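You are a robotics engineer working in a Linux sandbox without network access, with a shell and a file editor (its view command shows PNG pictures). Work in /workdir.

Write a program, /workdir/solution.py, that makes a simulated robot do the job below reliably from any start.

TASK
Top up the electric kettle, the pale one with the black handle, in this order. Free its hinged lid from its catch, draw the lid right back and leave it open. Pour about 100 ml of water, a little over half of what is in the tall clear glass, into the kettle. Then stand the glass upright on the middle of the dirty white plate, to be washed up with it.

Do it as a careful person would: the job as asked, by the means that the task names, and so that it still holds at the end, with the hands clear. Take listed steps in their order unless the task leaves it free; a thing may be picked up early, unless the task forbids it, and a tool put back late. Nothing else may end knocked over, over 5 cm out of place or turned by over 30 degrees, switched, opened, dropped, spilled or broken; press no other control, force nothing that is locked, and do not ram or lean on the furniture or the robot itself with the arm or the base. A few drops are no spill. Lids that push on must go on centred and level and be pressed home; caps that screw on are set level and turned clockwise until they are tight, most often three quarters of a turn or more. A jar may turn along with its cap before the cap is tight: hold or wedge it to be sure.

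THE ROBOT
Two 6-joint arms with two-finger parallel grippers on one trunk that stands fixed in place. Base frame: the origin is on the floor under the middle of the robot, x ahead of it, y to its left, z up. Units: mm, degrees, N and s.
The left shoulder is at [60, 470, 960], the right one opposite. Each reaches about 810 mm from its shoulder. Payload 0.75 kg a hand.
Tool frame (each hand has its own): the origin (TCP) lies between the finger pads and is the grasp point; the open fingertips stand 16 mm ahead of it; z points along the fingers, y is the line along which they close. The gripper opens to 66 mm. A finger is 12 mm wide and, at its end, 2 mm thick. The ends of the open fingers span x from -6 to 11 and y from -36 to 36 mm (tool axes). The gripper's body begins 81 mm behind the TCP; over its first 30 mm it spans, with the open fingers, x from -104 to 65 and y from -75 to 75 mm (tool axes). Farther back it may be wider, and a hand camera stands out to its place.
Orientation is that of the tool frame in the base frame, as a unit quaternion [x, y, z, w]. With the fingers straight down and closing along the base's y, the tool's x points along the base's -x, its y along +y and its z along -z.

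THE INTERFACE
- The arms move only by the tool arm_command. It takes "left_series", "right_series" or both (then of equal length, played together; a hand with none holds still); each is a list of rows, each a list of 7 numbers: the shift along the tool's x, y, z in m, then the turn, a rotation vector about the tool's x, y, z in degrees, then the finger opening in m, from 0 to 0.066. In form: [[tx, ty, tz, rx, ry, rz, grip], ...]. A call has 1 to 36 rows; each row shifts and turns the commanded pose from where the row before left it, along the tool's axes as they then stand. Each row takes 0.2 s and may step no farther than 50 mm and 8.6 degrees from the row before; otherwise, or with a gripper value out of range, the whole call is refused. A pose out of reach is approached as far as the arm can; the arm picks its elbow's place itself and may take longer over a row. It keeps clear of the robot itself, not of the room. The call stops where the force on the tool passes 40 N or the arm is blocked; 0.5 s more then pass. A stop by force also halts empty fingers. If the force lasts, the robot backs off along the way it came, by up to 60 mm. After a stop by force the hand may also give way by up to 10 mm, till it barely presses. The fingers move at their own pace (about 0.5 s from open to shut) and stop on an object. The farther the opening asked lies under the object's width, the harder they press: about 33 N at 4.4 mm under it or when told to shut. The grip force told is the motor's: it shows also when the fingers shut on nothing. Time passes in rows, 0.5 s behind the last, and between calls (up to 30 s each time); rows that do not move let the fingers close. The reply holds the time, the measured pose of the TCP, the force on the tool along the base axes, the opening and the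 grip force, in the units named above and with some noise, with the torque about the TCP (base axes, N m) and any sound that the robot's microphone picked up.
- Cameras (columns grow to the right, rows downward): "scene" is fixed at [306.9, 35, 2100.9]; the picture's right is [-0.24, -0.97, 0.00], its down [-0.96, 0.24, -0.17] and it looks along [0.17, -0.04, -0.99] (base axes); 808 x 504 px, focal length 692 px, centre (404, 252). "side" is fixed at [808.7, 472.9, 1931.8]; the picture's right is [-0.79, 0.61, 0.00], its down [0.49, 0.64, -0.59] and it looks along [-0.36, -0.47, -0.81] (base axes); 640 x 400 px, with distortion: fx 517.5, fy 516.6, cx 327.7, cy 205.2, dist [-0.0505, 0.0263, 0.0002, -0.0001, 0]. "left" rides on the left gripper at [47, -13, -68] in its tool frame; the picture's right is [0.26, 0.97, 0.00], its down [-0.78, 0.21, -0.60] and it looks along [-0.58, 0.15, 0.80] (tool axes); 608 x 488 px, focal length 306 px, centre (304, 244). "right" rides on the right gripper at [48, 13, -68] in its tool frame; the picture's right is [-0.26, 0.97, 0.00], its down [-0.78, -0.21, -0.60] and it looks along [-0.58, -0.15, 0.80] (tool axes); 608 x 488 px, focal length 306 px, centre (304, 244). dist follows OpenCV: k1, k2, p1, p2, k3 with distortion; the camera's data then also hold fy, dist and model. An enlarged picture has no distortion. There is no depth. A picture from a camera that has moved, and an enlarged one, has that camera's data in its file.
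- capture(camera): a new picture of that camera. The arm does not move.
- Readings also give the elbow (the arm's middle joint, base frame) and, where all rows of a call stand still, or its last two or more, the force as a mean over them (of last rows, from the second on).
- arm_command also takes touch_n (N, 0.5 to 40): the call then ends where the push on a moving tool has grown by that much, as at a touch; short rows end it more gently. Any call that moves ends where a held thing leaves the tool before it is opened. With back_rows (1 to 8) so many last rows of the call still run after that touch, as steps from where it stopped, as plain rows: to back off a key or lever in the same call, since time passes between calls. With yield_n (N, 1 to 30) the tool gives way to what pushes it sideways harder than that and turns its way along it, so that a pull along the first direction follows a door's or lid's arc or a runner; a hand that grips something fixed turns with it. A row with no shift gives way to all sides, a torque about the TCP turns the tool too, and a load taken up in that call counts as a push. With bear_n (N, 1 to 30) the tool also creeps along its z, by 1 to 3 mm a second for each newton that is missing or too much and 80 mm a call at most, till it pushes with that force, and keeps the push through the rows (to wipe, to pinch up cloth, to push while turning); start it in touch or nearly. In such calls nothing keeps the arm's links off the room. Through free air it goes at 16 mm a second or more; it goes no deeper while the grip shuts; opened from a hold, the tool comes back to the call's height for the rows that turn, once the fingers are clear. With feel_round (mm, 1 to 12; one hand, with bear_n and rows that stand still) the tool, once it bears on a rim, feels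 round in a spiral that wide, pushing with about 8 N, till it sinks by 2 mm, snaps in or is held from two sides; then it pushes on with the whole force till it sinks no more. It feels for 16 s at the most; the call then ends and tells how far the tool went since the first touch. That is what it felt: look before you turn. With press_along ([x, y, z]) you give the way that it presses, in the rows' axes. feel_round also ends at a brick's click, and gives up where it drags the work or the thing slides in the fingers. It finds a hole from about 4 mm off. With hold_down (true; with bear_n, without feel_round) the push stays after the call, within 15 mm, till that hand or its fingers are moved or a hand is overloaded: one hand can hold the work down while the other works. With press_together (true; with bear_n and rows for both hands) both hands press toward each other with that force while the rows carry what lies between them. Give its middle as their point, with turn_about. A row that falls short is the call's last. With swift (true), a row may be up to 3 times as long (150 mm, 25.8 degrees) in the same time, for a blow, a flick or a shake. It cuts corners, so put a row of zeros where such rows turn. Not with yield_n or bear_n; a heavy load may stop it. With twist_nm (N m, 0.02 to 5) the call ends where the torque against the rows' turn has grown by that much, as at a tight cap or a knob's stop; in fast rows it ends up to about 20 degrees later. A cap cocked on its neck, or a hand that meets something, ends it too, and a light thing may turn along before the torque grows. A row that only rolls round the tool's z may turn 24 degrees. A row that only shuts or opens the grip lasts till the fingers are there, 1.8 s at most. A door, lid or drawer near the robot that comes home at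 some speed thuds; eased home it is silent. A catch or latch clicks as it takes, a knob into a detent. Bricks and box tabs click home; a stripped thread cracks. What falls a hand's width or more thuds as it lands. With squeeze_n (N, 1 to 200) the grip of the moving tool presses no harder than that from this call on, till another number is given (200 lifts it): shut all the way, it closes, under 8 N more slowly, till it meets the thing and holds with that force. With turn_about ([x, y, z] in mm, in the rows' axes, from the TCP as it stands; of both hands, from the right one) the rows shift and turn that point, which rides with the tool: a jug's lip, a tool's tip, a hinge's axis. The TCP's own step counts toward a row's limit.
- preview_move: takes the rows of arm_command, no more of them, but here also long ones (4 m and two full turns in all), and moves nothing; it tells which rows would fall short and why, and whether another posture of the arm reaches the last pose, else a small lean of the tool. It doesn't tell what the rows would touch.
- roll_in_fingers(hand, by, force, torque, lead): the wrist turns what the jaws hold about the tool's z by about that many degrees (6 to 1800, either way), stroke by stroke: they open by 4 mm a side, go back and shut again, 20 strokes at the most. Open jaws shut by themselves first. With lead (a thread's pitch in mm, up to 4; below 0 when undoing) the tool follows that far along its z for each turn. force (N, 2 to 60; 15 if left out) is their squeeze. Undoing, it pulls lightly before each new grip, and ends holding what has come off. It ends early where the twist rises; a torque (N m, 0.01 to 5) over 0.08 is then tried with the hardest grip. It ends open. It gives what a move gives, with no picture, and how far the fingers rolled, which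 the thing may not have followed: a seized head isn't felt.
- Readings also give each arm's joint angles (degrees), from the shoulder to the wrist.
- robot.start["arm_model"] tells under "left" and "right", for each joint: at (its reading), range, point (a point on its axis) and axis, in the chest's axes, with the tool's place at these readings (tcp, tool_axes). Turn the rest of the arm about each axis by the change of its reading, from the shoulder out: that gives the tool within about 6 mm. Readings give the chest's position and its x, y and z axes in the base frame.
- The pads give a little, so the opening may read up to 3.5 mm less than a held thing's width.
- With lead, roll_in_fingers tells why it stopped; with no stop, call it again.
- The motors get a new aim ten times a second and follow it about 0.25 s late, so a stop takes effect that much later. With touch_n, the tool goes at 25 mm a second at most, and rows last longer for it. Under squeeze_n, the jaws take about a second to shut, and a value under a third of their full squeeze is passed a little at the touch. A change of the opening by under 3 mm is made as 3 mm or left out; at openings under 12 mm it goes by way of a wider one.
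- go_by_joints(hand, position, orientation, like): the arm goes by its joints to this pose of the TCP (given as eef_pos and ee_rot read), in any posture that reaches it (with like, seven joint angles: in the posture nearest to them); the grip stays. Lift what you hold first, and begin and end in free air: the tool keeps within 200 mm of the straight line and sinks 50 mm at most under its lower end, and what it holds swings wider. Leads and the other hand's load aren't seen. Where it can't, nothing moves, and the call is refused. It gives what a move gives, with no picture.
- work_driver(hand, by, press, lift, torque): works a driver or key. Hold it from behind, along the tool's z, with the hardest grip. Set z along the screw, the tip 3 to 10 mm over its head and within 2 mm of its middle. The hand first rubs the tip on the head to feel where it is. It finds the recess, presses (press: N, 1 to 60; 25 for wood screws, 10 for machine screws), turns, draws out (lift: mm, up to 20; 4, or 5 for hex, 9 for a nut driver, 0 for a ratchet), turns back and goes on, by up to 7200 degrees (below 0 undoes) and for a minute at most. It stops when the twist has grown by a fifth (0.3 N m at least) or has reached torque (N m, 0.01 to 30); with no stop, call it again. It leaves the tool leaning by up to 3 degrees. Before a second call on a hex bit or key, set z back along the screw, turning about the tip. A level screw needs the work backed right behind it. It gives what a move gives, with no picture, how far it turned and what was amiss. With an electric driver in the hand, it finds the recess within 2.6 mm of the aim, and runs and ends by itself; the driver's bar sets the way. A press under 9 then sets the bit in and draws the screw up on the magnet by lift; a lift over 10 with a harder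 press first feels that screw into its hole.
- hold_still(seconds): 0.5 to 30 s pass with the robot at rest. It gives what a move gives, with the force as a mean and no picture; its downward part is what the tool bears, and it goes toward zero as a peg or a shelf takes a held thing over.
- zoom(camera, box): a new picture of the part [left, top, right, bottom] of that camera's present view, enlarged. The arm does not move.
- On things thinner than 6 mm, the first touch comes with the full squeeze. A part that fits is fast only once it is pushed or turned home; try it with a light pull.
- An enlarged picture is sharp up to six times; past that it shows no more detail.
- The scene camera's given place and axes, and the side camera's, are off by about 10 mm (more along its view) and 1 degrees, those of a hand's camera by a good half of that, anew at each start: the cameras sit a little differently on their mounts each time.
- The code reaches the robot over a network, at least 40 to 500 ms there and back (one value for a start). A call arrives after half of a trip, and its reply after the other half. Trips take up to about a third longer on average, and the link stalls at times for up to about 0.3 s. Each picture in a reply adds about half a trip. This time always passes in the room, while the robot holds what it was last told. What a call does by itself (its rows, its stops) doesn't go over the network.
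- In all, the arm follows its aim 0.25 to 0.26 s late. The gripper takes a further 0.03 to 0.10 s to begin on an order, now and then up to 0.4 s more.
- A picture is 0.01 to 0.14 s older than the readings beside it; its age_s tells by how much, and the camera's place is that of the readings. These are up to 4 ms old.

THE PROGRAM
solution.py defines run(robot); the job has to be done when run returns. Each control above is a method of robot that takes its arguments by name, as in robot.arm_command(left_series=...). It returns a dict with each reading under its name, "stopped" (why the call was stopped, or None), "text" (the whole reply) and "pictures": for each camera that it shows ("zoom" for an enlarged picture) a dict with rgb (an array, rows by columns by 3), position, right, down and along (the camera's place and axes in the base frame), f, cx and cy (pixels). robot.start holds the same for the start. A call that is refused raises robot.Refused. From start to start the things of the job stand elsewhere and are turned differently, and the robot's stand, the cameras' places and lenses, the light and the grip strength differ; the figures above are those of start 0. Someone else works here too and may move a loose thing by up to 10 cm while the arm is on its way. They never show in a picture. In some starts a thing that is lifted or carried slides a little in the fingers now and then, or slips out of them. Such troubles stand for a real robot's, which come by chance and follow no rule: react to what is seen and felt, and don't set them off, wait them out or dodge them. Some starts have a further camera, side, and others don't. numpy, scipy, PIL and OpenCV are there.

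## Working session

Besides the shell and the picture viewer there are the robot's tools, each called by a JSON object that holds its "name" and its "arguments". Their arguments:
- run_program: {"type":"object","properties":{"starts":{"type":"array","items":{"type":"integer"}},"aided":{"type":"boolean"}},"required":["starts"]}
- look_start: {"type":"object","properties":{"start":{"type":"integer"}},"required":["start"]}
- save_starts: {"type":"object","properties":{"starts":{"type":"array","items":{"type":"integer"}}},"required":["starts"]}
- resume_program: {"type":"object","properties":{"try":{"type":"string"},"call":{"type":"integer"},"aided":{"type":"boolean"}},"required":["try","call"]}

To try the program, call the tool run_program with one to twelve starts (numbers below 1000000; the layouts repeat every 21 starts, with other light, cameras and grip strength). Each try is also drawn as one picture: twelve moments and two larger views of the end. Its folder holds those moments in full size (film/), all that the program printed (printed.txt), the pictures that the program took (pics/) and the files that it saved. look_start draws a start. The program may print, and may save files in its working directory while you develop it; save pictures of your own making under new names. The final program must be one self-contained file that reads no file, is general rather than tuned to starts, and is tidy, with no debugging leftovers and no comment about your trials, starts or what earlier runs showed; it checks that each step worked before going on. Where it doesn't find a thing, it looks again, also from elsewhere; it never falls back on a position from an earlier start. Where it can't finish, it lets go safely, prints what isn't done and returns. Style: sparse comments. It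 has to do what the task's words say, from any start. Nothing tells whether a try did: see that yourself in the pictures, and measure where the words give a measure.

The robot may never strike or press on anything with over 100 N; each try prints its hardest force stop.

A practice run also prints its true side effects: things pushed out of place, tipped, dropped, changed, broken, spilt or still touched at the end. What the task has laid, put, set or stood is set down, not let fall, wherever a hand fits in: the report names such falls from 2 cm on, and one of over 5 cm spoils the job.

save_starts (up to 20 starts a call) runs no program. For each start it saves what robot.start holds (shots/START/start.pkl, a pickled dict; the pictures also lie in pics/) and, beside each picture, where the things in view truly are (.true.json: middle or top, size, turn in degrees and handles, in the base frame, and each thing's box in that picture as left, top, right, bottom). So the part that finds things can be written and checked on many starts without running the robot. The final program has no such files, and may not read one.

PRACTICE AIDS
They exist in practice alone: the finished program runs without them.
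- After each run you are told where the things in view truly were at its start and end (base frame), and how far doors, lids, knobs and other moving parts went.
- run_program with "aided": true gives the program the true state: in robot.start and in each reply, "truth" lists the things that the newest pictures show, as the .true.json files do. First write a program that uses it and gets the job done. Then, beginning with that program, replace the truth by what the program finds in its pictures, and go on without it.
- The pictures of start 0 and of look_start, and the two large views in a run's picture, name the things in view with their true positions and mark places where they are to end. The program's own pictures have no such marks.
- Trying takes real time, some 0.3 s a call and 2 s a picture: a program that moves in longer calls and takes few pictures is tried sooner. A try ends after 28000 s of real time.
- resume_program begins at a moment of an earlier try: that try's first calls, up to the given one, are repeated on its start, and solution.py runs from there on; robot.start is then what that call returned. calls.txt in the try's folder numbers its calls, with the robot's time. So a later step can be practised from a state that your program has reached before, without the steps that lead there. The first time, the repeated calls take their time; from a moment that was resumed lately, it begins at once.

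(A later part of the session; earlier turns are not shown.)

```bash
cd /workdir; cat src/b_see.py
```

```text
# ---------------------------------------------------------------- matching outlines in pictures

K = 6   # points to a stroke of an outline


class View:
    """A picture with the place and axes of its camera."""

    def __init__(self, picture):
        self.rgb = np.asarray(picture['rgb'])[..., :3]
        self.f = picture['f']
        self.centre = np.array([picture['cx'], picture['cy']])
        self.eye = np.array(picture['position'], float)
        self.axes = np.array([picture[k] for k in ('right', 'down', 'along')], float).T
        self.clear = np.ones(self.rgb.shape[:2], np.float32)
        self.blurs = {}

    def pixels(self, d):
        return d[..., :2] / np.maximum(d[..., 2:], 5) * self.f + self.centre

    def project(self, points):
        return self.pixels((points - self.eye) @ self.axes)

    def hide(self, points):
        cv2.fillConvexPoly(self.clear, cv2.convexHull(self.project(points).astype(np.int32)), 0)

    def blurred(self, sigma):
        if sigma not in self.blurs:
            self.blurs[sigma] = np.log(cv2.GaussianBlur(self.rgb.astype(np.float32), (0, 0), sigma) + 15)
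        return self.blurs[sigma]

    def plain(self):
        rough = cv2.GaussianBlur(np.abs((self.blurred(1) - self.blurred(3)).mean(-1)), (0, 0), 2)
        return 1 / (1 + (rough / 0.025) ** 2)

    def scales(self, pose, mm):
        """Blurs from that many mm at the thing down to a pixel."""
        first = max(1.5, mm * self.f / np.linalg.norm(pose[:3] + 100 * UP - self.eye))
        return [round(s, 1) for s in np.geomspace(first, 1, 2 + int(np.log2(first)))]

    def across(self, uv, sigma):
        """Mean log colours left of, on and right of each stroke."""
        t = unit(uv[..., -1:, :] - uv[..., :1, :])
        n = np.stack([-t[..., 1], t[..., 0]], -1) * (1.3 * sigma + 0.3)
        return [np.einsum('mgkc->mgc', sample(self.blurred(sigma), uv + s * n)) / K for s in (-1, 0, 1)]

    def edge_strength(self, uv, sigma):
        """How well each stroke lies on a step or a thin line, from 0 to 1; hidden ones count as plain."""
        a, b, c = self.across(uv, sigma)
        e = np.sqrt(np.einsum('mgc->mg', (a - c) ** 2 + 0.6 * (a + c - 2 * b) ** 2) / 3)
        shown = sample(self.clear, uv[:, :, K // 2], cv2.BORDER_CONSTANT)
        return shown * e / (e + 0.15) + 0.3 * (1 - shown)

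    def shade(self, x, points, sigma):
        return sample(self.blurred(sigma), self.project(x[:, None, :3] + points)).mean(1)


def sample(image, uv, border=cv2.BORDER_REPLICATE):
    grid = (uv.reshape(len(uv), -1, 2) - 0.5).astype(np.float32)
    return cv2.remap(image, grid, None, cv2.INTER_LINEAR, borderMode=border).reshape(uv.shape[:-1] + image.shape[2:])


def steps(a, b, strokes):
    return a + (b - a) * (np.arange(strokes * K).reshape(strokes, K) + 0.5) / (strokes * K)


def ring(r, z, strokes, half=np.pi):
    t = steps(-half, half, strokes)
    return xyz(r * np.cos(t), r * np.sin(t), z)


def flanks(eye, radius, low, high, strokes):
    """The two side edges of an upright cone, seen from each eye."""
    cos = radius(eye[:, 2]) / np.hypot(eye[:, 0], eye[:, 1]).clip(1e-6)
    t = np.arctan2(eye[:, 1], eye[:, 0])[:, None] + np.arccos(cos.clip(-1, 1))[:, None] * [-1, 1]
    t, z = t[:, :, None, None], steps(low, high, strokes)
    sides = xyz(radius(z) * np.cos(t), radius(z) * np.sin(t), z)
    return sides.reshape(len(eye), -1, K, 3), (np.abs(cos) < 1)[:, None]


def facing(eye, strokes, rise=0.115):
    mid = strokes[..., K // 2, :]
    return ((unit(mid * [1, 1, 0]) + rise * UP) * (eye[:, None] - mid)).sum(-1) > 0


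def gather(eye, *parts):
    strokes = [np.broadcast_to(s, (len(eye),) + s.shape[-3:]) for s, _ in parts]
    weights = [np.broadcast_to(w, s.shape[:2]) for s, (_, w) in zip(strokes, parts)]
    return np.concatenate(strokes, 1), np.concatenate(weights, 1).astype(float)


def glass_outline(eye, x):
    floor, foot = ring(29.7, 14.2, 16), ring(28.8, 1, 12)
    return gather(eye, flanks(eye, glass_radius, 15, 148, 9), (ring(30.7, 149.2, 16), 1),
                  (floor, 1.5 * facing(eye, floor)), (foot, 0.4 * facing(eye, foot)))


def held_outline(eye, x):
    """From close by, the inner wall shows too above the water."""
    return gather(eye, glass_outline(eye, x), flanks(eye, lambda z: glass_radius(z) - GLASS_WALL, 95, 140, 3))


def plate_outline(eye, x):
    return gather(eye, (ring(134, 24, 36), 1))


def body_outline(eye, x):
    base = ring(78.2, 18, 10)
    return gather(eye, flanks(eye, kettle_radius, 25, 165, 3), (base, facing(eye, base)), (ring(58, 194, 10), 1))


def spouted(strokes):
    grow = 1 + 0.336 * (1 - np.abs(np.arctan2(strokes[..., 1], -strokes[..., 0])) / 0.59).clip(0) ** 1.8
    return strokes * xyz(grow, grow, 1)


def past_body(eye, strokes):
    mid = strokes[..., K // 2, :]
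    p = mid[:, :, None] + unit(eye[:, None] - mid)[:, :, None] * np.array([[10], [30], [60], [100], [150]])
    return ~((np.hypot(p[..., 0], p[..., 1]) < kettle_radius(p[..., 2]) - 2) & (p[..., 2] < RIM - 1)).any(-1)


def kettle_outline(eye, x):
    lid, shut = x[:, 6], x[:, 6:7] < 8
    lid_eye = swing(eye[:, None], -lid)[:, 0]
    base, band, rim = ring(78.2, 18, 20), spouted(ring(58.3, 192.4, 24)), spouted(ring(58.4, RIM, 24))
    edge, front = ring(58, 199.6, 14, 2.39), xyz(-42.5, steps(-35, 35, 4), 198.5)
    to_eye = unit(lid_eye - KNOB)
    wide = unit(np.cross(UP, to_eye))
    tall = np.cross(to_eye, wide) * np.sqrt(4.2 ** 2 + (11.2 ** 2 - 4.2 ** 2) * to_eye[:, 2:] ** 2)
    t = steps(0, 2 * np.pi, 8)[..., None]
    knob = KNOB + 11.2 * wide[:, None, None] * np.cos(t) + tall[:, None, None] * np.sin(t)
    run = np.diff(HANDLE, axis=0)
    bar = HANDLE[:-1, None] + run[:, None] * steps(0, 1, 1)[..., None]
    out = 11 * unit(np.cross(run, eye[:, None] - HANDLE[1:]))[:, :, None]
    bar = np.concatenate([bar + out, bar - out], 1)
    return gather(
        eye, flanks(eye, kettle_radius, 25, 165, 6), (base, facing(eye, base)), (band, facing(eye, band)),
        (rim, np.where(rim[:, K // 2, 0] < -44, 1, 0.6 * ~shut) * ~facing(eye, rim, -0.3)),
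        (swing(edge[None], lid), ~shut | ~facing(lid_eye, edge, -0.3)), (swing(front[None], lid), 1),
        (swing(knob, lid), 0.7 * (lid_eye[:, 2:] > 190)), (bar, past_body(eye, bar)))


def body_shade(view, x, sigma):
    d = view.eye - x[:, :3]
    t, z = np.arctan2(d[:, 1:2], d[:, :1]) + np.tile([-0.9, -0.3, 0.3, 0.9], 2), np.repeat([70, 140], 4)
    return view.shade(x, xyz(kettle_radius(z) * np.cos(t), kettle_radius(z) * np.sin(t), z), sigma)


def kettle_colours(view, x, sigma):
    """A pale body under a dark top."""
    dark = view.shade(x, ring(35, 198, 2).reshape(-1, 3), sigma)
    return 0.3 * (body_shade(view, x, sigma).min(1) - dark.max(1)).clip(-0.5, 0.7)


def dark_parts(view, x, sigma):
    """Lid and handle are dark and plain, unlike the speckled counter."""
    R = spin(x[:, 3:6])
    bar = np.broadcast_to((HANDLE[1:6] + HANDLE[2:7]) / 2, (len(x), 5, 3))
    shown = past_body(np.einsum('mji,mj->mi', R, view.eye - x[:, :3]), np.repeat(bar[:, :, None], K, 2))
    uv = view.project(x[:, None, :3] + np.concatenate([swing(ring(30, 203, 1), x[:, 6]), bar], 1) @ R.transpose(0, 2, 1))
    darker = body_shade(view, x, sigma).mean(1)[:, None] - sample(view.blurred(sigma), uv).mean(-1)
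    fit = (2 * darker - 0.8).clip(0, 1) * (0.3 + 0.7 * sample(view.plain, uv)) - 0.4
    return 0.15 * (fit * sample(view.clear, uv, cv2.BORDER_CONSTANT) * np.c_[np.ones((len(x), K)), shown]).mean(1)


def plate_colours(view, x, sigma):
    """A white dish with a stain, on the dark counter."""
    white, around, stain = (view.shade(x, ring(r, z, 4).reshape(-1, 3), sigma) for r, z in ((105, 18), (160, 0), (20, 6)))
    return 0.3 * (white.min(1) - around.max(1)).clip(-0.5, 0.7) + 0.2 * (white.min(1) - stain[:, 2]).clip(0, 0.3)


def drawn(view, outline, x):
    """Pixels and weights of an outline's strokes for each pose in x."""
    R = spin(x[:, 3:6])
    eye = np.einsum('mji,mj->mi', R, view.eye - x[:, :3])
    strokes, weight = outline(eye, x)
    d = (strokes.reshape(len(x), -1, 3) - eye[:, None]) @ (R.transpose(0, 2, 1) @ view.axes)
    return view.pixels(d).reshape(strokes.shape[:3] + (2,)), weight


def matcher(view, outline, colours=None):
    def score(x, sigma):
        uv, weight = drawn(view, outline, x)
        value = (view.edge_strength(uv, sigma) * weight).sum(1) / weight.sum(1).clip(1e-6)
        return value + colours(view, x, sigma) if colours else value
    return score


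def sharpness(view, outline, pose):
    """How much better the outline lies where it is than a few pixels aside."""
    uv, weight = drawn(view, outline, pose[None])
    t = np.linspace(0, 2 * np.pi, 12, endpoint=False)
    aside = view.edge_strength(uv + 9 * np.stack([np.cos(t), np.sin(t)], 1)[:, None, None], 1).mean(0)
    shown = weight[0] * sample(view.clear, uv[:, :, K // 2], cv2.BORDER_CONSTANT)[0]
    return float(((view.edge_strength(uv, 1)[0] - aside) * shown).sum() / max(shown.sum(), 0.4 * weight.sum(), 1))


def peaks(score, x, sigma, count, gap):
    """The best rows of x that lie apart from each other."""
    value = np.concatenate([score(x[i:i + 800], sigma) for i in range(0, len(x), 800)])
    out = []
    while len(out) < count and np.isfinite(value.max()):
        out.append(x[value.argmax()])
        value[np.linalg.norm(x - out[-1], axis=1) < gap] = -np.inf
    return out


def climb(score, seeds, spread, sigmas, count=160):
    """Cross-entropy search from each seed through ever sharper pictures; gives the best pose and its score."""
    free = np.flatnonzero(spread)
    spread = np.array(spread, float)[free]
    share = np.log(count // 10 + 0.5) - np.log(np.arange(count // 10) + 1)
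    share /= share.sum()
    fits = []
    for seed in seeds:
        x, cov = np.array(seed, float), np.eye(len(free))
        for sigma in np.repeat(sigmas, 4):
            d = RNG.standard_normal((count, len(free))) @ np.linalg.cholesky(cov).T
            tries = np.tile(x, (count, 1))
            tries[:, free] += d * spread
            value = score(tries, sigma) - 0.002 * (((tries - seed)[:, free] / spread) ** 2).sum(1)
            best = np.argsort(-value)[:len(share)]
            x = share @ tries[best]
            cov = 0.3 * cov + 0.7 * (d[best].T * share) @ d[best] + 1e-7 * np.eye(len(free))
        fits.append((x, float(score(x[None], sigmas[-1])[0])))
    return max(fits, key=lambda fit: fit[1])


def spots(centre, reach, step):
    t = np.arange(-reach, reach + 0.1, step)
    dx, dy = (a.ravel() for a in np.meshgrid(t, t))
    x = np.tile(np.array(centre, float), (len(dx), 1))
    x[:, :2] += np.stack([dx, dy], 1)
    return x[np.hypot(dx, dy) <= reach + 0.1]


def find_plate(view, near, reach, rise):
    score, sigmas = matcher(view, plate_outline, plate_colours), view.scales(near, 7)
    return climb(score, peaks(score, spots(near, reach, 9), sigmas[0], 3, 40), [6, 6, rise, 0, 0, 0], sigmas, 80)


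def find_body(view, near, reach):
    score, sigmas = matcher(view, body_outline, kettle_colours), view.scales(near, 4.5)
    return climb(score, peaks(score, spots(near, reach, 7), sigmas[0], 4, 40), [5, 5, 4, 0, 0, 0, 0], sigmas, 80)


def fit_kettle(view, near, rise):
    score = matcher(view, kettle_outline)
    return climb(score, [near] * 3, [4, 4, rise, 0, 0, 3, 4 * (near[6] > 0)], view.scales(near, 2.5))[0]


def find_kettle(view, body, rise):
    """The kettle's pose from the rough place of its body, whichever way it is turned, open or shut."""
    score, sigmas = matcher(view, kettle_outline, dark_parts), view.scales(body, 2.5)
    fits = []
    for lid in (0, LID_OPEN):
        grid = body + list(itertools.product((-3, 0, 3), (-3, 0, 3), (-4, 0, 4), [0], [0], range(0, 360, 6), [lid]))
        fits += [climb(score, [seed], [3, 3, rise, 0, 0, 4, 4 * (lid > 0)], sigmas, 120)
                 for seed in peaks(score, grid, sigmas[0], 7, 18)]
    return fit_kettle(view, max(fits, key=lambda fit: fit[1])[0], rise)


def alike(a, b):
    """Whether two poses of the kettle agree."""
    return apart(a, b) < 45 and abs((a[5] - b[5] + 180) % 360 - 180) < 15 and abs(a[6] - b[6]) < 20


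def likeness(then, now, points):
    """Correlation of the fine detail in two pictures of a fixed camera, within the outline of points."""
    inside = cv2.fillConvexPoly(np.zeros_like(now.clear), cv2.convexHull(now.project(points).astype(np.int32)), 1) > 0
    a, b = ((view.blurred(1) - view.blurred(3)).mean(-1)[inside] for view in (then, now))
    return float(np.corrcoef(a, b)[0, 1])


def find_glass(view, near, reach, free):
    score, sigmas = matcher(view, glass_outline), view.scales(near, 2)
    x = spots(near, reach, 3)
    x = x[free(x[:, :3])]
    if not len(x):
        return near
    return climb(score, peaks(score, x, sigmas[0], 8, 10), [2.5, 2.5, 3.5, 0, 0, 0], sigmas, 100)[0]


def fit_held_glass(view, near, grip, between):
    """The pose of the glass in the fingers, from where it last sat; between is the line along which they close."""
    score, axis = matcher(view, held_outline), spin(near[3:]) @ UP
    between = unit(between - axis * (between @ axis))
    frame = np.array([axis, between, np.cross(axis, between)])

    def poses(x):
        turn = x[:, 3:] @ frame[1:]
        return np.c_[grip + np.einsum('mij,mj->mi', spin(turn), near[:3] - grip + x[:, :3] @ frame), near[3:] + turn]

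    def likely(x, sigma):
        return score(poses(x), sigma) - 0.003 * np.log1p((x / [4, 1, 4, 1.5, 1]) ** 2).sum(1)

    grid = np.array(list(itertools.product(np.arange(-70, 12, 1.5), [0], range(-9, 10, 3), range(-12, 13, 4), [0])))
    seeds = [np.zeros(5)] + peaks(likely, grid, 2, 6, 5)
    return poses(climb(likely, seeds, [1.5, 0.7, 2, 2, 0.7], (2, 1.3, 1))[0][None])[0]


LEVELS = np.arange(22, 118, 0.25)


def level_outline(eye, x):
    line = ring(30.3, 0, 36)
    return gather(eye, (line, facing(eye, line, 0)))


def level_scores(view, glass):
    """For each height in an upright glass, how well the water's edge fits there."""
    x = np.pad(glass[:3] + LEVELS[:, None] * spin(glass[3:])[:, 2], ((0, 0), (0, 3)))
    return matcher(view, level_outline)(x, 1)


# ---------------------------------------------------------------- where a hand camera truly is

def nominal_mount(side):
    along = unit(np.array([-0.576, 0.154 * side, 0.803]))
    right = unit(np.cross(along, UP))
    return np.array([47.2, -12.7 * side, -67.8]), np.stack([right, np.cross(along, right), along], 1)


def finger_points(points, opening):
    """Points given from one finger's pad, on both fingers in the tool frame."""
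    return [(np.array(points, float) + [0, opening / 2, 0]) * [1, s, 1] for s in (1, -1)]


def finger_edges(opening):
    out = []
    for ends, strokes in (([(-1.6, 0, 16), (-21.3, 5.4, -40)], 8), ([(8.55, 0, 16), (-1.6, 0, 16)], 2),
                          ([(14.6, 14.9, -14), (8.55, 2, 16)], 6)):
        for (a, b), way in zip(finger_points(ends, opening), (1, -1)):
            out.append(a + (b - a) * steps(0.05, 0.95, strokes)[:, ::way, None])
    return np.concatenate(out)


def fit_mount(views, side):
    """Place and axes of a hand's camera in the tool frame, from the dark fingers' outlines, and the score."""
    eye, axes = nominal_mount(side)

    def score(x, sigma):
        total = 0
        for view, opening in views:
            d = finger_edges(opening).reshape(-1, 3) - (eye + x[:, :3] @ axes.T)[:, None]
            uv = view.pixels(d @ (spin(x[:, 3:]) @ axes)).reshape(len(x), -1, K, 2)
            inside, _, outside = view.across(uv, sigma)
            step = (np.exp(outside) - np.exp(inside)).mean(-1)
            total = total + (step / (np.abs(step) + 50)).mean(1)
        return total / len(views)

    t = np.arange(-12, 12.1, 1.5)
    grid = np.pad(np.stack(np.meshgrid(t, t, 2 * t), -1).reshape(-1, 3), ((0, 0), (0, 3)))
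    x, value = climb(score, peaks(score, grid, 4, 5, 5), [1.5, 1.5, 3, 0.35, 0.35, 0.35], (3, 1.8, 1, 0.7))
    return (eye + axes @ x[:3], spin(x[3:]) @ axes), value


def thin_lines(view):
    """Pixels on thin bright lines, with the lines' directions."""
    g = np.log(view.rgb[..., 2].astype(np.float32) + 12)
    gx, gy, xx, xy, yy = (ndi.gaussian_filter(g, 1.3, order=o) for o in ((0, 1), (1, 0), (0, 2), (1, 1), (2, 0)))
    half, angle = np.hypot((xx - yy) / 2, xy), 0.5 * np.arctan2(-2 * xy, yy - xx)
    bend, nx, ny = (xx + yy) / 2 - half, np.cos(angle), np.sin(angle)
    t = -(gx * nx + gy * ny) / np.minimum(bend, -1e-9)
    on = (bend < -0.008) & (np.abs(bend + 2 * half) < -0.45 * bend) & (np.abs(t * nx) < 0.5) & (np.abs(t * ny) < 0.5)
    on &= (ndi.minimum_filter(g, 9) > np.log(47)) & (view.clear > 0)
    v, u = np.nonzero(on)
    return np.stack([u + (t * nx)[on], v + (t * ny)[on]], 1) + 0.5, np.stack([-ny[on], nx[on]], 1)


def fit_tiles(view):
    """From the wall's diagonal 100 mm tiles: the turn that sets the camera's axes right, and the wall's x."""
    diagonals = np.array([[0, 1, 1], [0, 1, -1]]) / np.sqrt(2)
    uv, run = thin_lines(view)
    ray = unit(np.c_[(uv - view.centre) / view.f, np.ones(len(uv))] @ view.axes.T)
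    plane = unit(np.cross(ray, run @ view.axes[:, :2].T))
    miss = np.abs(plane @ diagonals.T) / np.sqrt(1.0001 - (ray @ diagonals.T) ** 2)
    keep = (miss.min(1) < 0.25) & (ray[:, 0] > 0.4) & (ray[:, 2] > -0.45)
    ray, family = ray[keep], miss.argmin(1)[keep]
    if len(ray) < 300:
        return None
    across = diagonals[1 - family]

    # The right turn makes both families of joints periodic on the wall.
    t = np.arange(-9, 9.1, 1.5)
    turns = np.stack(np.meshgrid(t, t, t), -1).reshape(-1, 3)
    turns = spin(turns[np.linalg.norm(turns, axis=1) < 10.6])
    few = slice(None, None, max(1, len(ray) // 1200))
    r = ray[few] @ turns.transpose(0, 2, 1)
    bins = np.round((r * across[few]).sum(2) / r[..., 0] * 128).astype(int) % 1024
    bins += 1024 * family[few] + 2048 * np.arange(len(turns))[:, None]
    rates = np.fft.rfftfreq(1024, 1 / 128)
    band = (rates > 3.2) & (rates < 12.5)
    waves = np.fft.rfft(np.bincount(bins.ravel(), minlength=2048 * len(turns)).reshape(-1, 2, 1024))[..., band]
    power = np.sqrt(np.abs(waves)).sum(1) / rates[band] ** 0.05
    i, j = np.unravel_index(power.argmax(), power.shape)
    E, rate, phase = turns[i], rates[band][j], -np.angle(waves[i, :, j]) / (2 * np.pi)

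    for k in range(24):
        r = ray @ E.T
        w = (r * across).sum(1) / r[:, 0]
        slope = (across - w[:, None] * [1, 0, 0]) / r[:, :1]
        px = view.f / rate / np.linalg.norm(slope, axis=1)
        off = ((w * rate - phase[family] + 0.5) % 1 - 0.5) * px
        J = np.c_[np.cross(r, slope) * rate, w, family - 1, -family] * px[:, None]
        weight = (1 - (off / max(1.4, 8 * 0.8 ** k)) ** 2).clip(0) ** 2
        H = J.T @ (J * weight[:, None]) + 1e-6 * np.eye(6)
        d = -np.linalg.solve(H, J.T @ (weight * off))
        E, rate, phase = spin(np.degrees(d[:3])) @ E, rate + d[3], phase + d[4:]
    hits = np.bincount(family[np.abs(off) < 1], minlength=2)
    doubt = np.degrees(np.sqrt(np.diag(np.linalg.inv(H))[:3].max()))
    if hits.min() < 120 or hits.sum() < 0.2 * len(ray) or doubt > 0.3 or not 3 < rate < 13:
        return None
    return E, view.eye[0] + 100 * rate
```

```bash
cd /workdir; cat src/d_job.py src/dbg.py; cat dev/build.sh dev/rectg.py dev/show.py
```

```text
# ---------------------------------------------------------------- ways to open the lid

def placed(arm, kettle, path):
    """Tool poses for rows (point of the kettle, true tool axes there, point of the tool, lid angle)."""
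    F = rz(kettle[5])
    # Readings err anew as the wrist swings; pressing the kettle down is safer than lifting it.
    sink = (kettle[2] - COUNTER + 2) * UP / LID_OPEN
    return [(kettle[:3] - sink * lid + F @ (at - R @ point), F @ R @ arm.fix.T) for at, R, point, lid in path]


def knob_path(yaw, pitch, slip):
    """Way in, swing and way out when the knob is pinched; it may pivot between the pads by slip."""
    pad = np.array([3.0, 0, 6])
    arc = [(swing(KNOB[None, None], [a])[0, 0], ry(a) @ aim(yaw, pitch) @ ry(slip * a / LID_OPEN), pad, a)
           for a in np.linspace(0, LID_OPEN + 5, 14)]
    (first, R0, _, _), (last, R1, _, _) = arc[0], arc[-1]
    return ([(first - R0[:, 2] * back + UP * up, R0, pad, 0) for back, up in ((70, 22), (35, 8), (15, 1))], arc,
            [(last - R1[:, 2] * back, R1, pad, LID_OPEN) for back in (15, 35, 60)])


def hook_path(yaw, pitch, roll):
    """Way in, swing and way out when the lower finger lifts the lid's edge from the spout."""
    tip = np.array([3.5, -np.sign(roll) * WIDE / 2, 16])
    R0 = aim(yaw, pitch, roll)
    way_in = [(xyz(-33, 0, 182) - back * aim(yaw, pitch - 11)[:, 2] + UP * up, R0, tip, 0)
              for back, up in ((70, 32), (38, 6), (19, 0))]
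    arc = [(HINGE + ry(a) @ xyz(-r, 0, -under), aim(yaw, np.interp(a, [0, 8, 60], [pitch, pitch, 14]), roll), tip, a)
           for a, r, under in ((0, 91.5, 17), (5, 88, 14), (10, 84, 13), (18, 80, 11), (26, 78, 6), (35, 76, 3),
                               (45, 76, 3), (55, 76, 3), (65, 76, 3), (75, 76, 3), (LID_OPEN + 3, 76, 3))]
    last, R1 = arc[-1][:2]
    return way_in, arc, [(last - R1[:, 2] * back, R1, tip, LID_OPEN) for back in (15, 35, 60)]


def lid_plans(arms, kettle):
    """Ways to open the lid, best first: (cost, arm, whether it pinches, path)."""
    plans = []
    for arm in arms:
        straight = bearing(kettle[:3] - arm.shoulder) - kettle[5]
        ways = [(abs(slip) / 12 + abs(swerve) / 40 + abs(pitch - 35) / 20, True, (straight + swerve, pitch, slip))
                for swerve in range(-72, 73, 8) for pitch in (25, 35, 45, 55) for slip in (0, -20, 20, -40, 40, 60)]
        ways += [(4 + abs(yaw) / 10 + abs(pitch - 50) / 8, False, (yaw, pitch, roll))
                 for yaw in range(-24, 25, 8) for pitch in (44, 50) for roll in (-90, 90)]
        for cost, pinch, numbers in sorted(ways, key=lambda way: way[0]):
            if len(plans) > 5 and cost > sorted(plan[0] for plan in plans)[5]:
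                break
            parts = (knob_path if pinch else hook_path)(*numbers)
            path = sum(parts, [])
            qs = arm.trace(placed(arm, kettle, path))
            if qs is None:
                continue
            lids = np.array([row[3] for row in path])
            gap = arm.room_left(qs, lid=lids, fingers=False).min()
            touch = min(arm.room_left(qs, lid=lids, opening=o).min() for o in (24, 50)) if pinch else 0
            if gap > 6 and touch > -0.5:
                whip = np.abs(np.diff(qs[:, 3])).max()
                cost += arm.stretch(qs) + max(0, 20 - gap) / 5 + max(0, whip - 14) / 4
                plans.append((cost, arm, pinch, parts))
    return sorted(plans, key=lambda plan: plan[0])


# ---------------------------------------------------------------- ways with the glass

GRIP_AXIS = aim(0, GRIP_PITCH).T @ UP
GRIP_LOAD = (np.array([2.0, 0, 3]) - GRIP_HEIGHT * GRIP_AXIS, GRIP_AXIS)


def holding(arm, load, foot, swerve, back=0.0):
    """The tool pose that has the glass upright on a foot, or that far short of it."""
    p = foot
    for _ in range(3):
        R = arm.upright(p, load[1], swerve)[1] @ arm.fix
        p = foot - R @ load[0] - back * unit(np.cross(R[:, 1], UP)) * np.sign(np.cross(R[:, 1], UP) @ R[:, 2])
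    return arm.upright(p, load[1], swerve)


def grasp_swerve(arm, foot, load=GRIP_LOAD):
    """The best swerve to stand the hand round a glass at a foot, with its cost; None where there is none."""
    ways = []
    for swerve in (0, 18, -18, 30, -30):
        poses = [holding(arm, load, foot + UP * up, swerve, back) for back, up in ((115, 20), (85, 8), (60, 0), (30, 0), (0, 0))]
        qs = arm.trace(poses + [holding(arm, load, foot + UP * up, swerve) for up in (30, 60)])
        if qs is not None and np.abs(qs[:, 3]).max() < 150:
            gap = arm.room_left(qs, ('glass', 'load', 'counter', 'plate'), opening=WIDE).min()
            if gap > 12:
                ways.append((abs(swerve) / 10 + arm.stretch(qs) + max(0, 35 - gap) / 6, swerve))
    return min(ways, default=None)


class Pour:
    """A way of tipping the glass over the kettle's mouth about a level axis, higher or nearer the spout if need be."""

    def __init__(self, arm, heading, toward, higher, aside):
        self.arm, self.heading, self.toward, self.higher, self.aside = arm, heading, toward, higher, aside

    def pose(self, load, tilt):
        kettle, (foot, axis), d = self.arm.room.kettle, load, rz(self.toward)[:, 0]
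        marks = [0, 15, 30, 50, 62, 75]
        lip = kettle[:3] - self.aside * rz(kettle[5])[:, 0] - d * np.interp(tilt, marks, [125, 102, 76, 40, 22, 14])
        lip[2] += RIM + self.higher + np.interp(tilt, marks, [50, 56, 58, 54, 48, 36])
        tip = spin(np.cross(UP, d) * tilt)
        R = tip @ aim(self.heading, np.degrees(np.arcsin(-axis[2])), bearing([-axis[0], axis[1]]))
        return lip - tip @ (GLASS_TOP * UP + 30 * d) - R @ foot, R @ self.arm.fix.T

    def path(self, load, start, end):
        return [self.pose(load, t) for t in np.linspace(start, end, 2 + int(abs(end - start) / 6))]


def pour_plans(arm, load):
    """Ways for an arm to pour, best first: (cost, pour)."""
    straight, plans, before = bearing(arm.room.kettle[:3] - arm.shoulder), [], arm.load
    ways = [(abs(swerve) / 60 + abs(skew) / 40 + higher / 12 + (aside - 6) / 8,
             Pour(arm, straight + swerve, straight + swerve + side * (90 - skew), higher, aside))
            for swerve in range(-72, 73, 12) for side in (1, -1) for skew in (-15, 0, 15, 30, 42)
            for higher in (0, 14, 28) for aside in (6, 15, 24)]
    arm.load = load
    for cost, pour in sorted(ways, key=lambda way: way[0]):
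        if len(plans) > 5 and cost > sorted(plan[0] for plan in plans)[5]:
            break
        qs = arm.trace(pour.path(load, 0, 86))
        if qs is None or np.abs(qs[:, 4]).min() < 9:
            continue
        gap = arm.room_left(qs, ('glass',), opening=61).min()
        if gap > 7:
            whip = np.abs(np.diff(qs[:, 3])).max()
            plans.append((cost + arm.stretch(qs) + max(0, 21 - gap) / 2.5 + max(0, whip - 12) / 4, pour))
    arm.load = before
    return sorted(plans, key=lambda plan: plan[0])


def carry_path(arm, goal):
    """Poses that take the held glass, upright, to a tool pose."""
    def state(p, R):
        return np.r_[p, (bearing(R[:, 2]) - bearing(p - arm.shoulder) + 180) % 360 - 180]

    def drawn_back(s, height, back, swerve):
        return np.r_[s[:2] - back * unit(s[:2] - arm.shoulder[:2]), max(s[2], height), s[3] * swerve]

    def states(way):
        marks = [start] + way + [end]
        return np.concatenate([np.linspace(a, b, 2 + int(np.abs((b - a) * [1, 1, 1, 7]).max() / 14))[:-1]
                               for a, b in zip(marks, marks[1:])] + [[end]])

    start, end, roll = state(*arm.goal), state(*goal), arm.usual(*goal)[3]
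    ways = [[]]
    for height, back, swerve in itertools.product((0, 1090, 1150, 1230, 1330), (0, 70, 140, 210, 280), (1, 0)):
        a, b = (drawn_back(s, height, back, swerve) for s in (start, end))
        up, down = (drawn_back(s, height, back / 4, 1) for s in (start, end))
        ways += [[a], [b], [a, b], [up, a, b], [a, b, down], [up, a, b, down]]
    ways += [[np.r_[(s[:3] + arm.shoulder) / 2 + RNG.normal([0, 0, 120], 90), RNG.choice([0, s[3]])] for s in (start, end)]
             for _ in range(200)]
    for wanted, whip in ((30, 18), (14, 32)):
        for way in sorted(map(states, ways), key=len):
            poses = [arm.upright(s[:3], arm.load[1], s[3]) for s in way]
            qs = arm.trace(poses, arm.q)
            if qs is None or abs(qs[-1, 3] - roll) > 60 or np.abs(np.diff(qs[:, 3])).max() > whip:
                continue
            gaps = arm.room_left(qs)
            need = np.min([gaps[i] - 2 + 0.15 * np.linalg.norm(way[:, :3] - way[i, :3], axis=1) for i in (0, -1)], 0)
            if (gaps > np.minimum(need, wanted)).all():
                return poses
    raise Trouble(f'the {arm.name} arm has no free way with the glass')




# ======== development only
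import pickle as _pk, traceback as _tb, time as _tm
np.set_printoptions(suppress=True, linewidth=170, precision=1)
_N = [0]; _LOG = []; _T = {}
def _keep(view, name, pose):
    _N[0] += 1
    _LOG.append(dict(n=_N[0], name=name, pose=np.array(pose), png=cv2.imencode('.png', view.rgb)[1], f=view.f, centre=view.centre, T=dict(_T), eye=view.eye, axes=view.axes, clear=np.packbits(view.clear > 0)))
    return _N[0]
def _log(*a):
    open('log.txt', 'a').write(' '.join(str(x) for x in a) + '\n')
_sharp = sharpness
def sharpness(view, outline, pose):
    v = _sharp(view, outline, pose); name = outline.__name__
    t = _T.get({'kettle_outline': 'kettle lid', 'glass_outline': 'tall glass', 'held_outline': 'tall glass', 'plate_outline': 'dinner plate'}.get(name))
    extra = ''
    if t:
        c = pose[:3] + (spin(pose[3:6]) @ UP * 75 if name in ('glass_outline', 'held_outline') else 0)
        ref = np.array(t['centre'], float)
        if name == 'kettle_outline':
            k = _T.get('electric kettle')
            if k:
                ref = np.r_[np.array(k['centre'][:2]) - 28.5 * rz(k['yaw'])[:2, 0], COUNTER]
                extra = f" dyaw {(pose[5] - k['yaw'] + 180) % 360 - 180:.1f} lid {t['now']}"
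        if name == 'plate_outline': ref[2] = COUNTER
        extra = f'err {c - ref}' + extra + (f" tilt {t.get('tilt')}" if name in ('glass_outline', 'held_outline') else '')
    _log(f'  #{_keep(view, name, pose)} {name} {pose} sharp {v:.2f} true={getattr(view, "true", None)} {extra}')
    return v
_level = level_scores
def level_scores(view, glass):
    r = _level(view, glass); v = LEVELS[r.argmax()]
    _log(f'  #{_keep(view, "level_outline", np.r_[glass[:3] + v * spin(glass[3:])[:, 2], 0, 0, 0])} level {v:.1f} ml {water_ml(v):.1f} score {r.max():.2f}'); _LOG[-1]['glass'] = glass; return r
def _wrap(cls, name, show=None):
    f = getattr(cls, name)
    def g(self, *a, **k):
        if not show: _log(name, *[x.name if isinstance(x, Arm) else x for x in a if not isinstance(x, (list, tuple))])
        try: r = f(self, *a, **k)
        except Trouble as e: _log('  TROUBLE in', name, e); raise
        if show: _log('  ->', name, str(show(self, r)).replace('array', ''))
        return r
    setattr(cls, name, g)
for _n in ('see_kettle', 'see_plate', 'see_glass', 'swing_lid', 'pick_up', 'grasp', 'set_down', 'tip', 'take', 'line_up', 'carry', 'let_go', 'open_lid', 'top_up', 'stand_glass'): _wrap(Job, _n)
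for _n in ('kettle_from_above', 'plate_from_above'): _wrap(Job, _n, lambda s, r: r)
_wrap(Job, 'see_load', lambda s, r: [(a.load[0] + GRIP_HEIGHT * a.load[1], (a.load[1] * 57.3), a.opening) for a in s.arms if a.load])
_wrap(Arm, 'calibrate', lambda s, r: (s.name, s.mount[0], turn_of(s.fix)))
_wrap(Arm, 'go_by_joints', lambda s, r: (s.name, s.q, s.p - s.goal[0]))
_wrap(Arm, 'settle', lambda s, r: (s.name, s.q, s.p - s.goal[0], turn_of(s.R.T @ s.goal[1]), 'lead', s.lead*10))
_wrap(Arm, 'follow', lambda s, r: (s.name, s.q, s.p - s.goal[0]))
_wrap(Arm, 'set_grip', lambda s, r: s.opening)
_note = Arm.note
def _n2(self, reply):
    if 'sound' in reply['text'] or 'heard' in reply['text']: _log('  SOUND', [l for l in reply['text'].split('\n') if 'sound' in l or 'heard' in l])
    return _note(self, reply)
Arm.note = _n2
_lk = likeness
def likeness(*a):
    v = _lk(*a); _log('  likeness', round(v, 2)); return v
_fp = find_plate
def find_plate(view, near, reach, rise):
    r = _fp(view, near, reach, rise); _log(f'  #{_keep(view, "plate_outline", r[0])} find_plate {r[0]} {r[1]:.2f}'); return r
_fb = find_body
def find_body(view, near, reach):
    r = _fb(view, near, reach); _log(f'  find_body {r[0]} {r[1]:.2f}'); return r
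_print = print
def print(*a): _log('  PRINT', *a); _print(*a) if a[0] != 'down' else None
_look = Arm.look
def _l2(self, **k):
    v = _look(self, **k); _log(f'  #{_keep(v, "look", np.zeros(6))} look {self.name} fix {turn_of(self.fix)} {v.true}'); return v
Arm.look = _l2
class _Spy:
    def __init__(s, r): s._r = r; s.start = r.start; s.Refused = r.Refused; s._see(r.start)
    def _see(s, reply):
        for t in reply.get('truth') or []: _T[t['name']] = t
    def __getattr__(s, n):
        f = getattr(s._r, n)
        def g(**k):
            try: r = f(**k)
            except s.Refused as e: _log('  REFUSED', n, e); raise
            s._see(r)
            if 'left_force' in r: _LAST[0] = r
            if r.get('stopped'): _log('  STOPPED', r['stopped'])
            return r
        return g
_REC = []; _FINE = [False]; _ROWS = [False]
_send = Arm.send
def _s2(self, poses, **o):
    for part in ([[p] for p in poses] if _FINE[0] else [poses]):
        try: _send(self, part, **o)
        finally:
            _REC.append(dict(arm=self.name, sent=self.sent, q=self.q.copy(), p=self.p, R=self.R, load=self.load, n=len(part), force=_LAST[0][self.name + '_force'], fine=_FINE[0], T=dict(_T), fix=self.fix))
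        if _FINE[0] and 'electric kettle' in _T or _ROWS[0]:
            k = _T['electric kettle']
            _log('    row', self.p - self.goal[0], turn_of(self.goal[1].T @ self.R), 'F', _LAST[0][self.name + '_force'], 'open', self.opening, 'kettle', np.array(k['centre'][:2]) - 28.5 * rz(k['yaw'])[:2, 0], k['centre'][2], k['yaw'], k.get('tilt'), 'lid', _T['kettle lid']['now'], 'q', self.q)
Arm.send = _s2
_LAST = [None]
_run = run
def run(robot):
    try: _run(_Spy(robot))
    except Exception: print(_tb.format_exc()); _log(_tb.format_exc())
    finally: _pk.dump(_LOG, open('views.pkl', 'wb')); _pk.dump(_REC, open('rec.pkl', 'wb'))
cd /workdir/src; cat a_base.py b_see.py c_arm.py d_job.py e_run.py > /workdir/dev/sol.py
if [ "$1" = final ]; then cp /workdir/dev/sol.py /workdir/solution.py; else cat /workdir/dev/sol.py dbg.py $1 > /workdir/solution.py; fi
python3 -m py_compile /workdir/solution.py
import sys,pickle; sys.path.insert(0,'/workdir/dev')
import numpy as np,cv2
import sol,show
from viz import *
def rectified(v,pose,s=4,z0=-5,z1=160,half=38):
    """columns: impact parameter of the ray; rows: height at the tangent point"""
    R=sol.spin(pose[3:6]); e=R.T@(v.eye-pose[:3]); D=np.hypot(e[0],e[1]); t0=np.arctan2(e[1],e[0])
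    b=np.arange(-half,half,1/s); z=np.arange(z1,z0,-1/s)
    t=t0+np.arccos(b/D)
    P=sol.xyz(b[None]*np.cos(t)[None],b[None]*np.sin(t)[None],z[:,None])@R.T+pose[:3]
    im=sol.sample(v.rgb,v.project(P),cv2.BORDER_CONSTANT)
    im=gam(im,.75).copy()
    for zz in range(0,151,10):
        for sg in (1,-1):
            for dr,c in ((0,(0,255,0)),(-2.5,(255,0,0))):
                cv2.circle(im,(int((sg*(sol.glass_radius(zz)+dr)+half)*s),int((z1-zz)*s)),1,c,-1)
    return im
def unrolled(v,pose,r=30.3,s=4,z0=0,z1=125):
    R=sol.spin(pose[3:6]); e=R.T@(v.eye-pose[:3]); D=np.hypot(e[0],e[1]); t0=np.arctan2(e[1],e[0])
    b=np.arange(-r*.995,r*.995,1/s); z=np.arange(z1,z0,-1/s)
    t=t0+np.arcsin(b/r)-np.arcsin(b/D)
    P=sol.xyz(r*np.cos(t)[None],r*np.sin(t)[None],z[:,None])@R.T+pose[:3]
    im=gam(sol.sample(v.rgb,v.project(P),cv2.BORDER_CONSTANT),.75).copy()
    for zz in range(z0,z1,10):
        cv2.line(im,(0,int((z1-zz)*s)),(8,int((z1-zz)*s)),(255,0,0)); cv2.putText(im,str(zz),(10,int((z1-zz)*s)+4),0,.35,(255,255,0))
    return im
if __name__=='__main__':
    ims=[];f=rectified;cols=6
    for a in sys.argv[1:]:
        if a=='u': f=unrolled
        elif a.startswith('c='): cols=int(a[2:])
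        elif 'start' in a: V=show.views(a);run=a
        else:
            d=V[int(a)];im=f(show.view(d),d.get('glass',d['pose']));cv2.putText(im,f'{run[4:]} #{a}',(40,14),0,.5,(255,255,0));ims.append(im)
    grid(ims,cols)
import sys,pickle,numpy as np,cv2
sys.path.insert(0,'/workdir/dev')
import sol
from viz import grid,gam
def views(run): return {d['n']:d for d in pickle.load(open(f'/workdir/runs/{run}/views.pkl','rb'))}
def view(d):
    rgb=cv2.imdecode(d['png'],1);A=d['axes']
    v=sol.View(dict(rgb=rgb,f=d['f'],cx=d['centre'][0],cy=d['centre'][1],position=d['eye'],right=A[:,0],down=A[:,1],along=A[:,2]))
    v.clear=np.unpackbits(d['clear'])[:v.clear.size].reshape(v.clear.shape).astype(np.float32);return v
def overlay(v,name,pose,s=1,label=''):
    im=cv2.resize(gam(v.rgb,.75),None,fx=s,fy=s,interpolation=cv2.INTER_CUBIC)
    if name!='look':
        uv,w=sol.drawn(v,getattr(sol,name),np.array(pose)[None])
        for st,ww in zip(uv[0],w[0]):
            if ww>0:
                for u in st[::3]:
                    if np.abs(u).max()<1e4: cv2.circle(im,(int(u[0]*s),int(u[1]*s)),1,(0,255,0),-1)
    if v.axes[2,1]>0: im=im[::-1,::-1].copy()
    cv2.putText(im,label,(4,16),0,.55,(255,255,0),2);return im
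if __name__=='__main__':
    ims=[];s=1;cols=3
    for a in sys.argv[1:]:
        if a.startswith('s='): s=float(a[2:])
        elif a.startswith('c='): cols=int(a[2:])
        elif 'start' in a: V=views(a);run=a
        else: d=V[int(a)];ims.append(overlay(view(d),d['name'],d['pose'],s,f"{run[4:]} #{a}"))
    grid(ims,cols)
```

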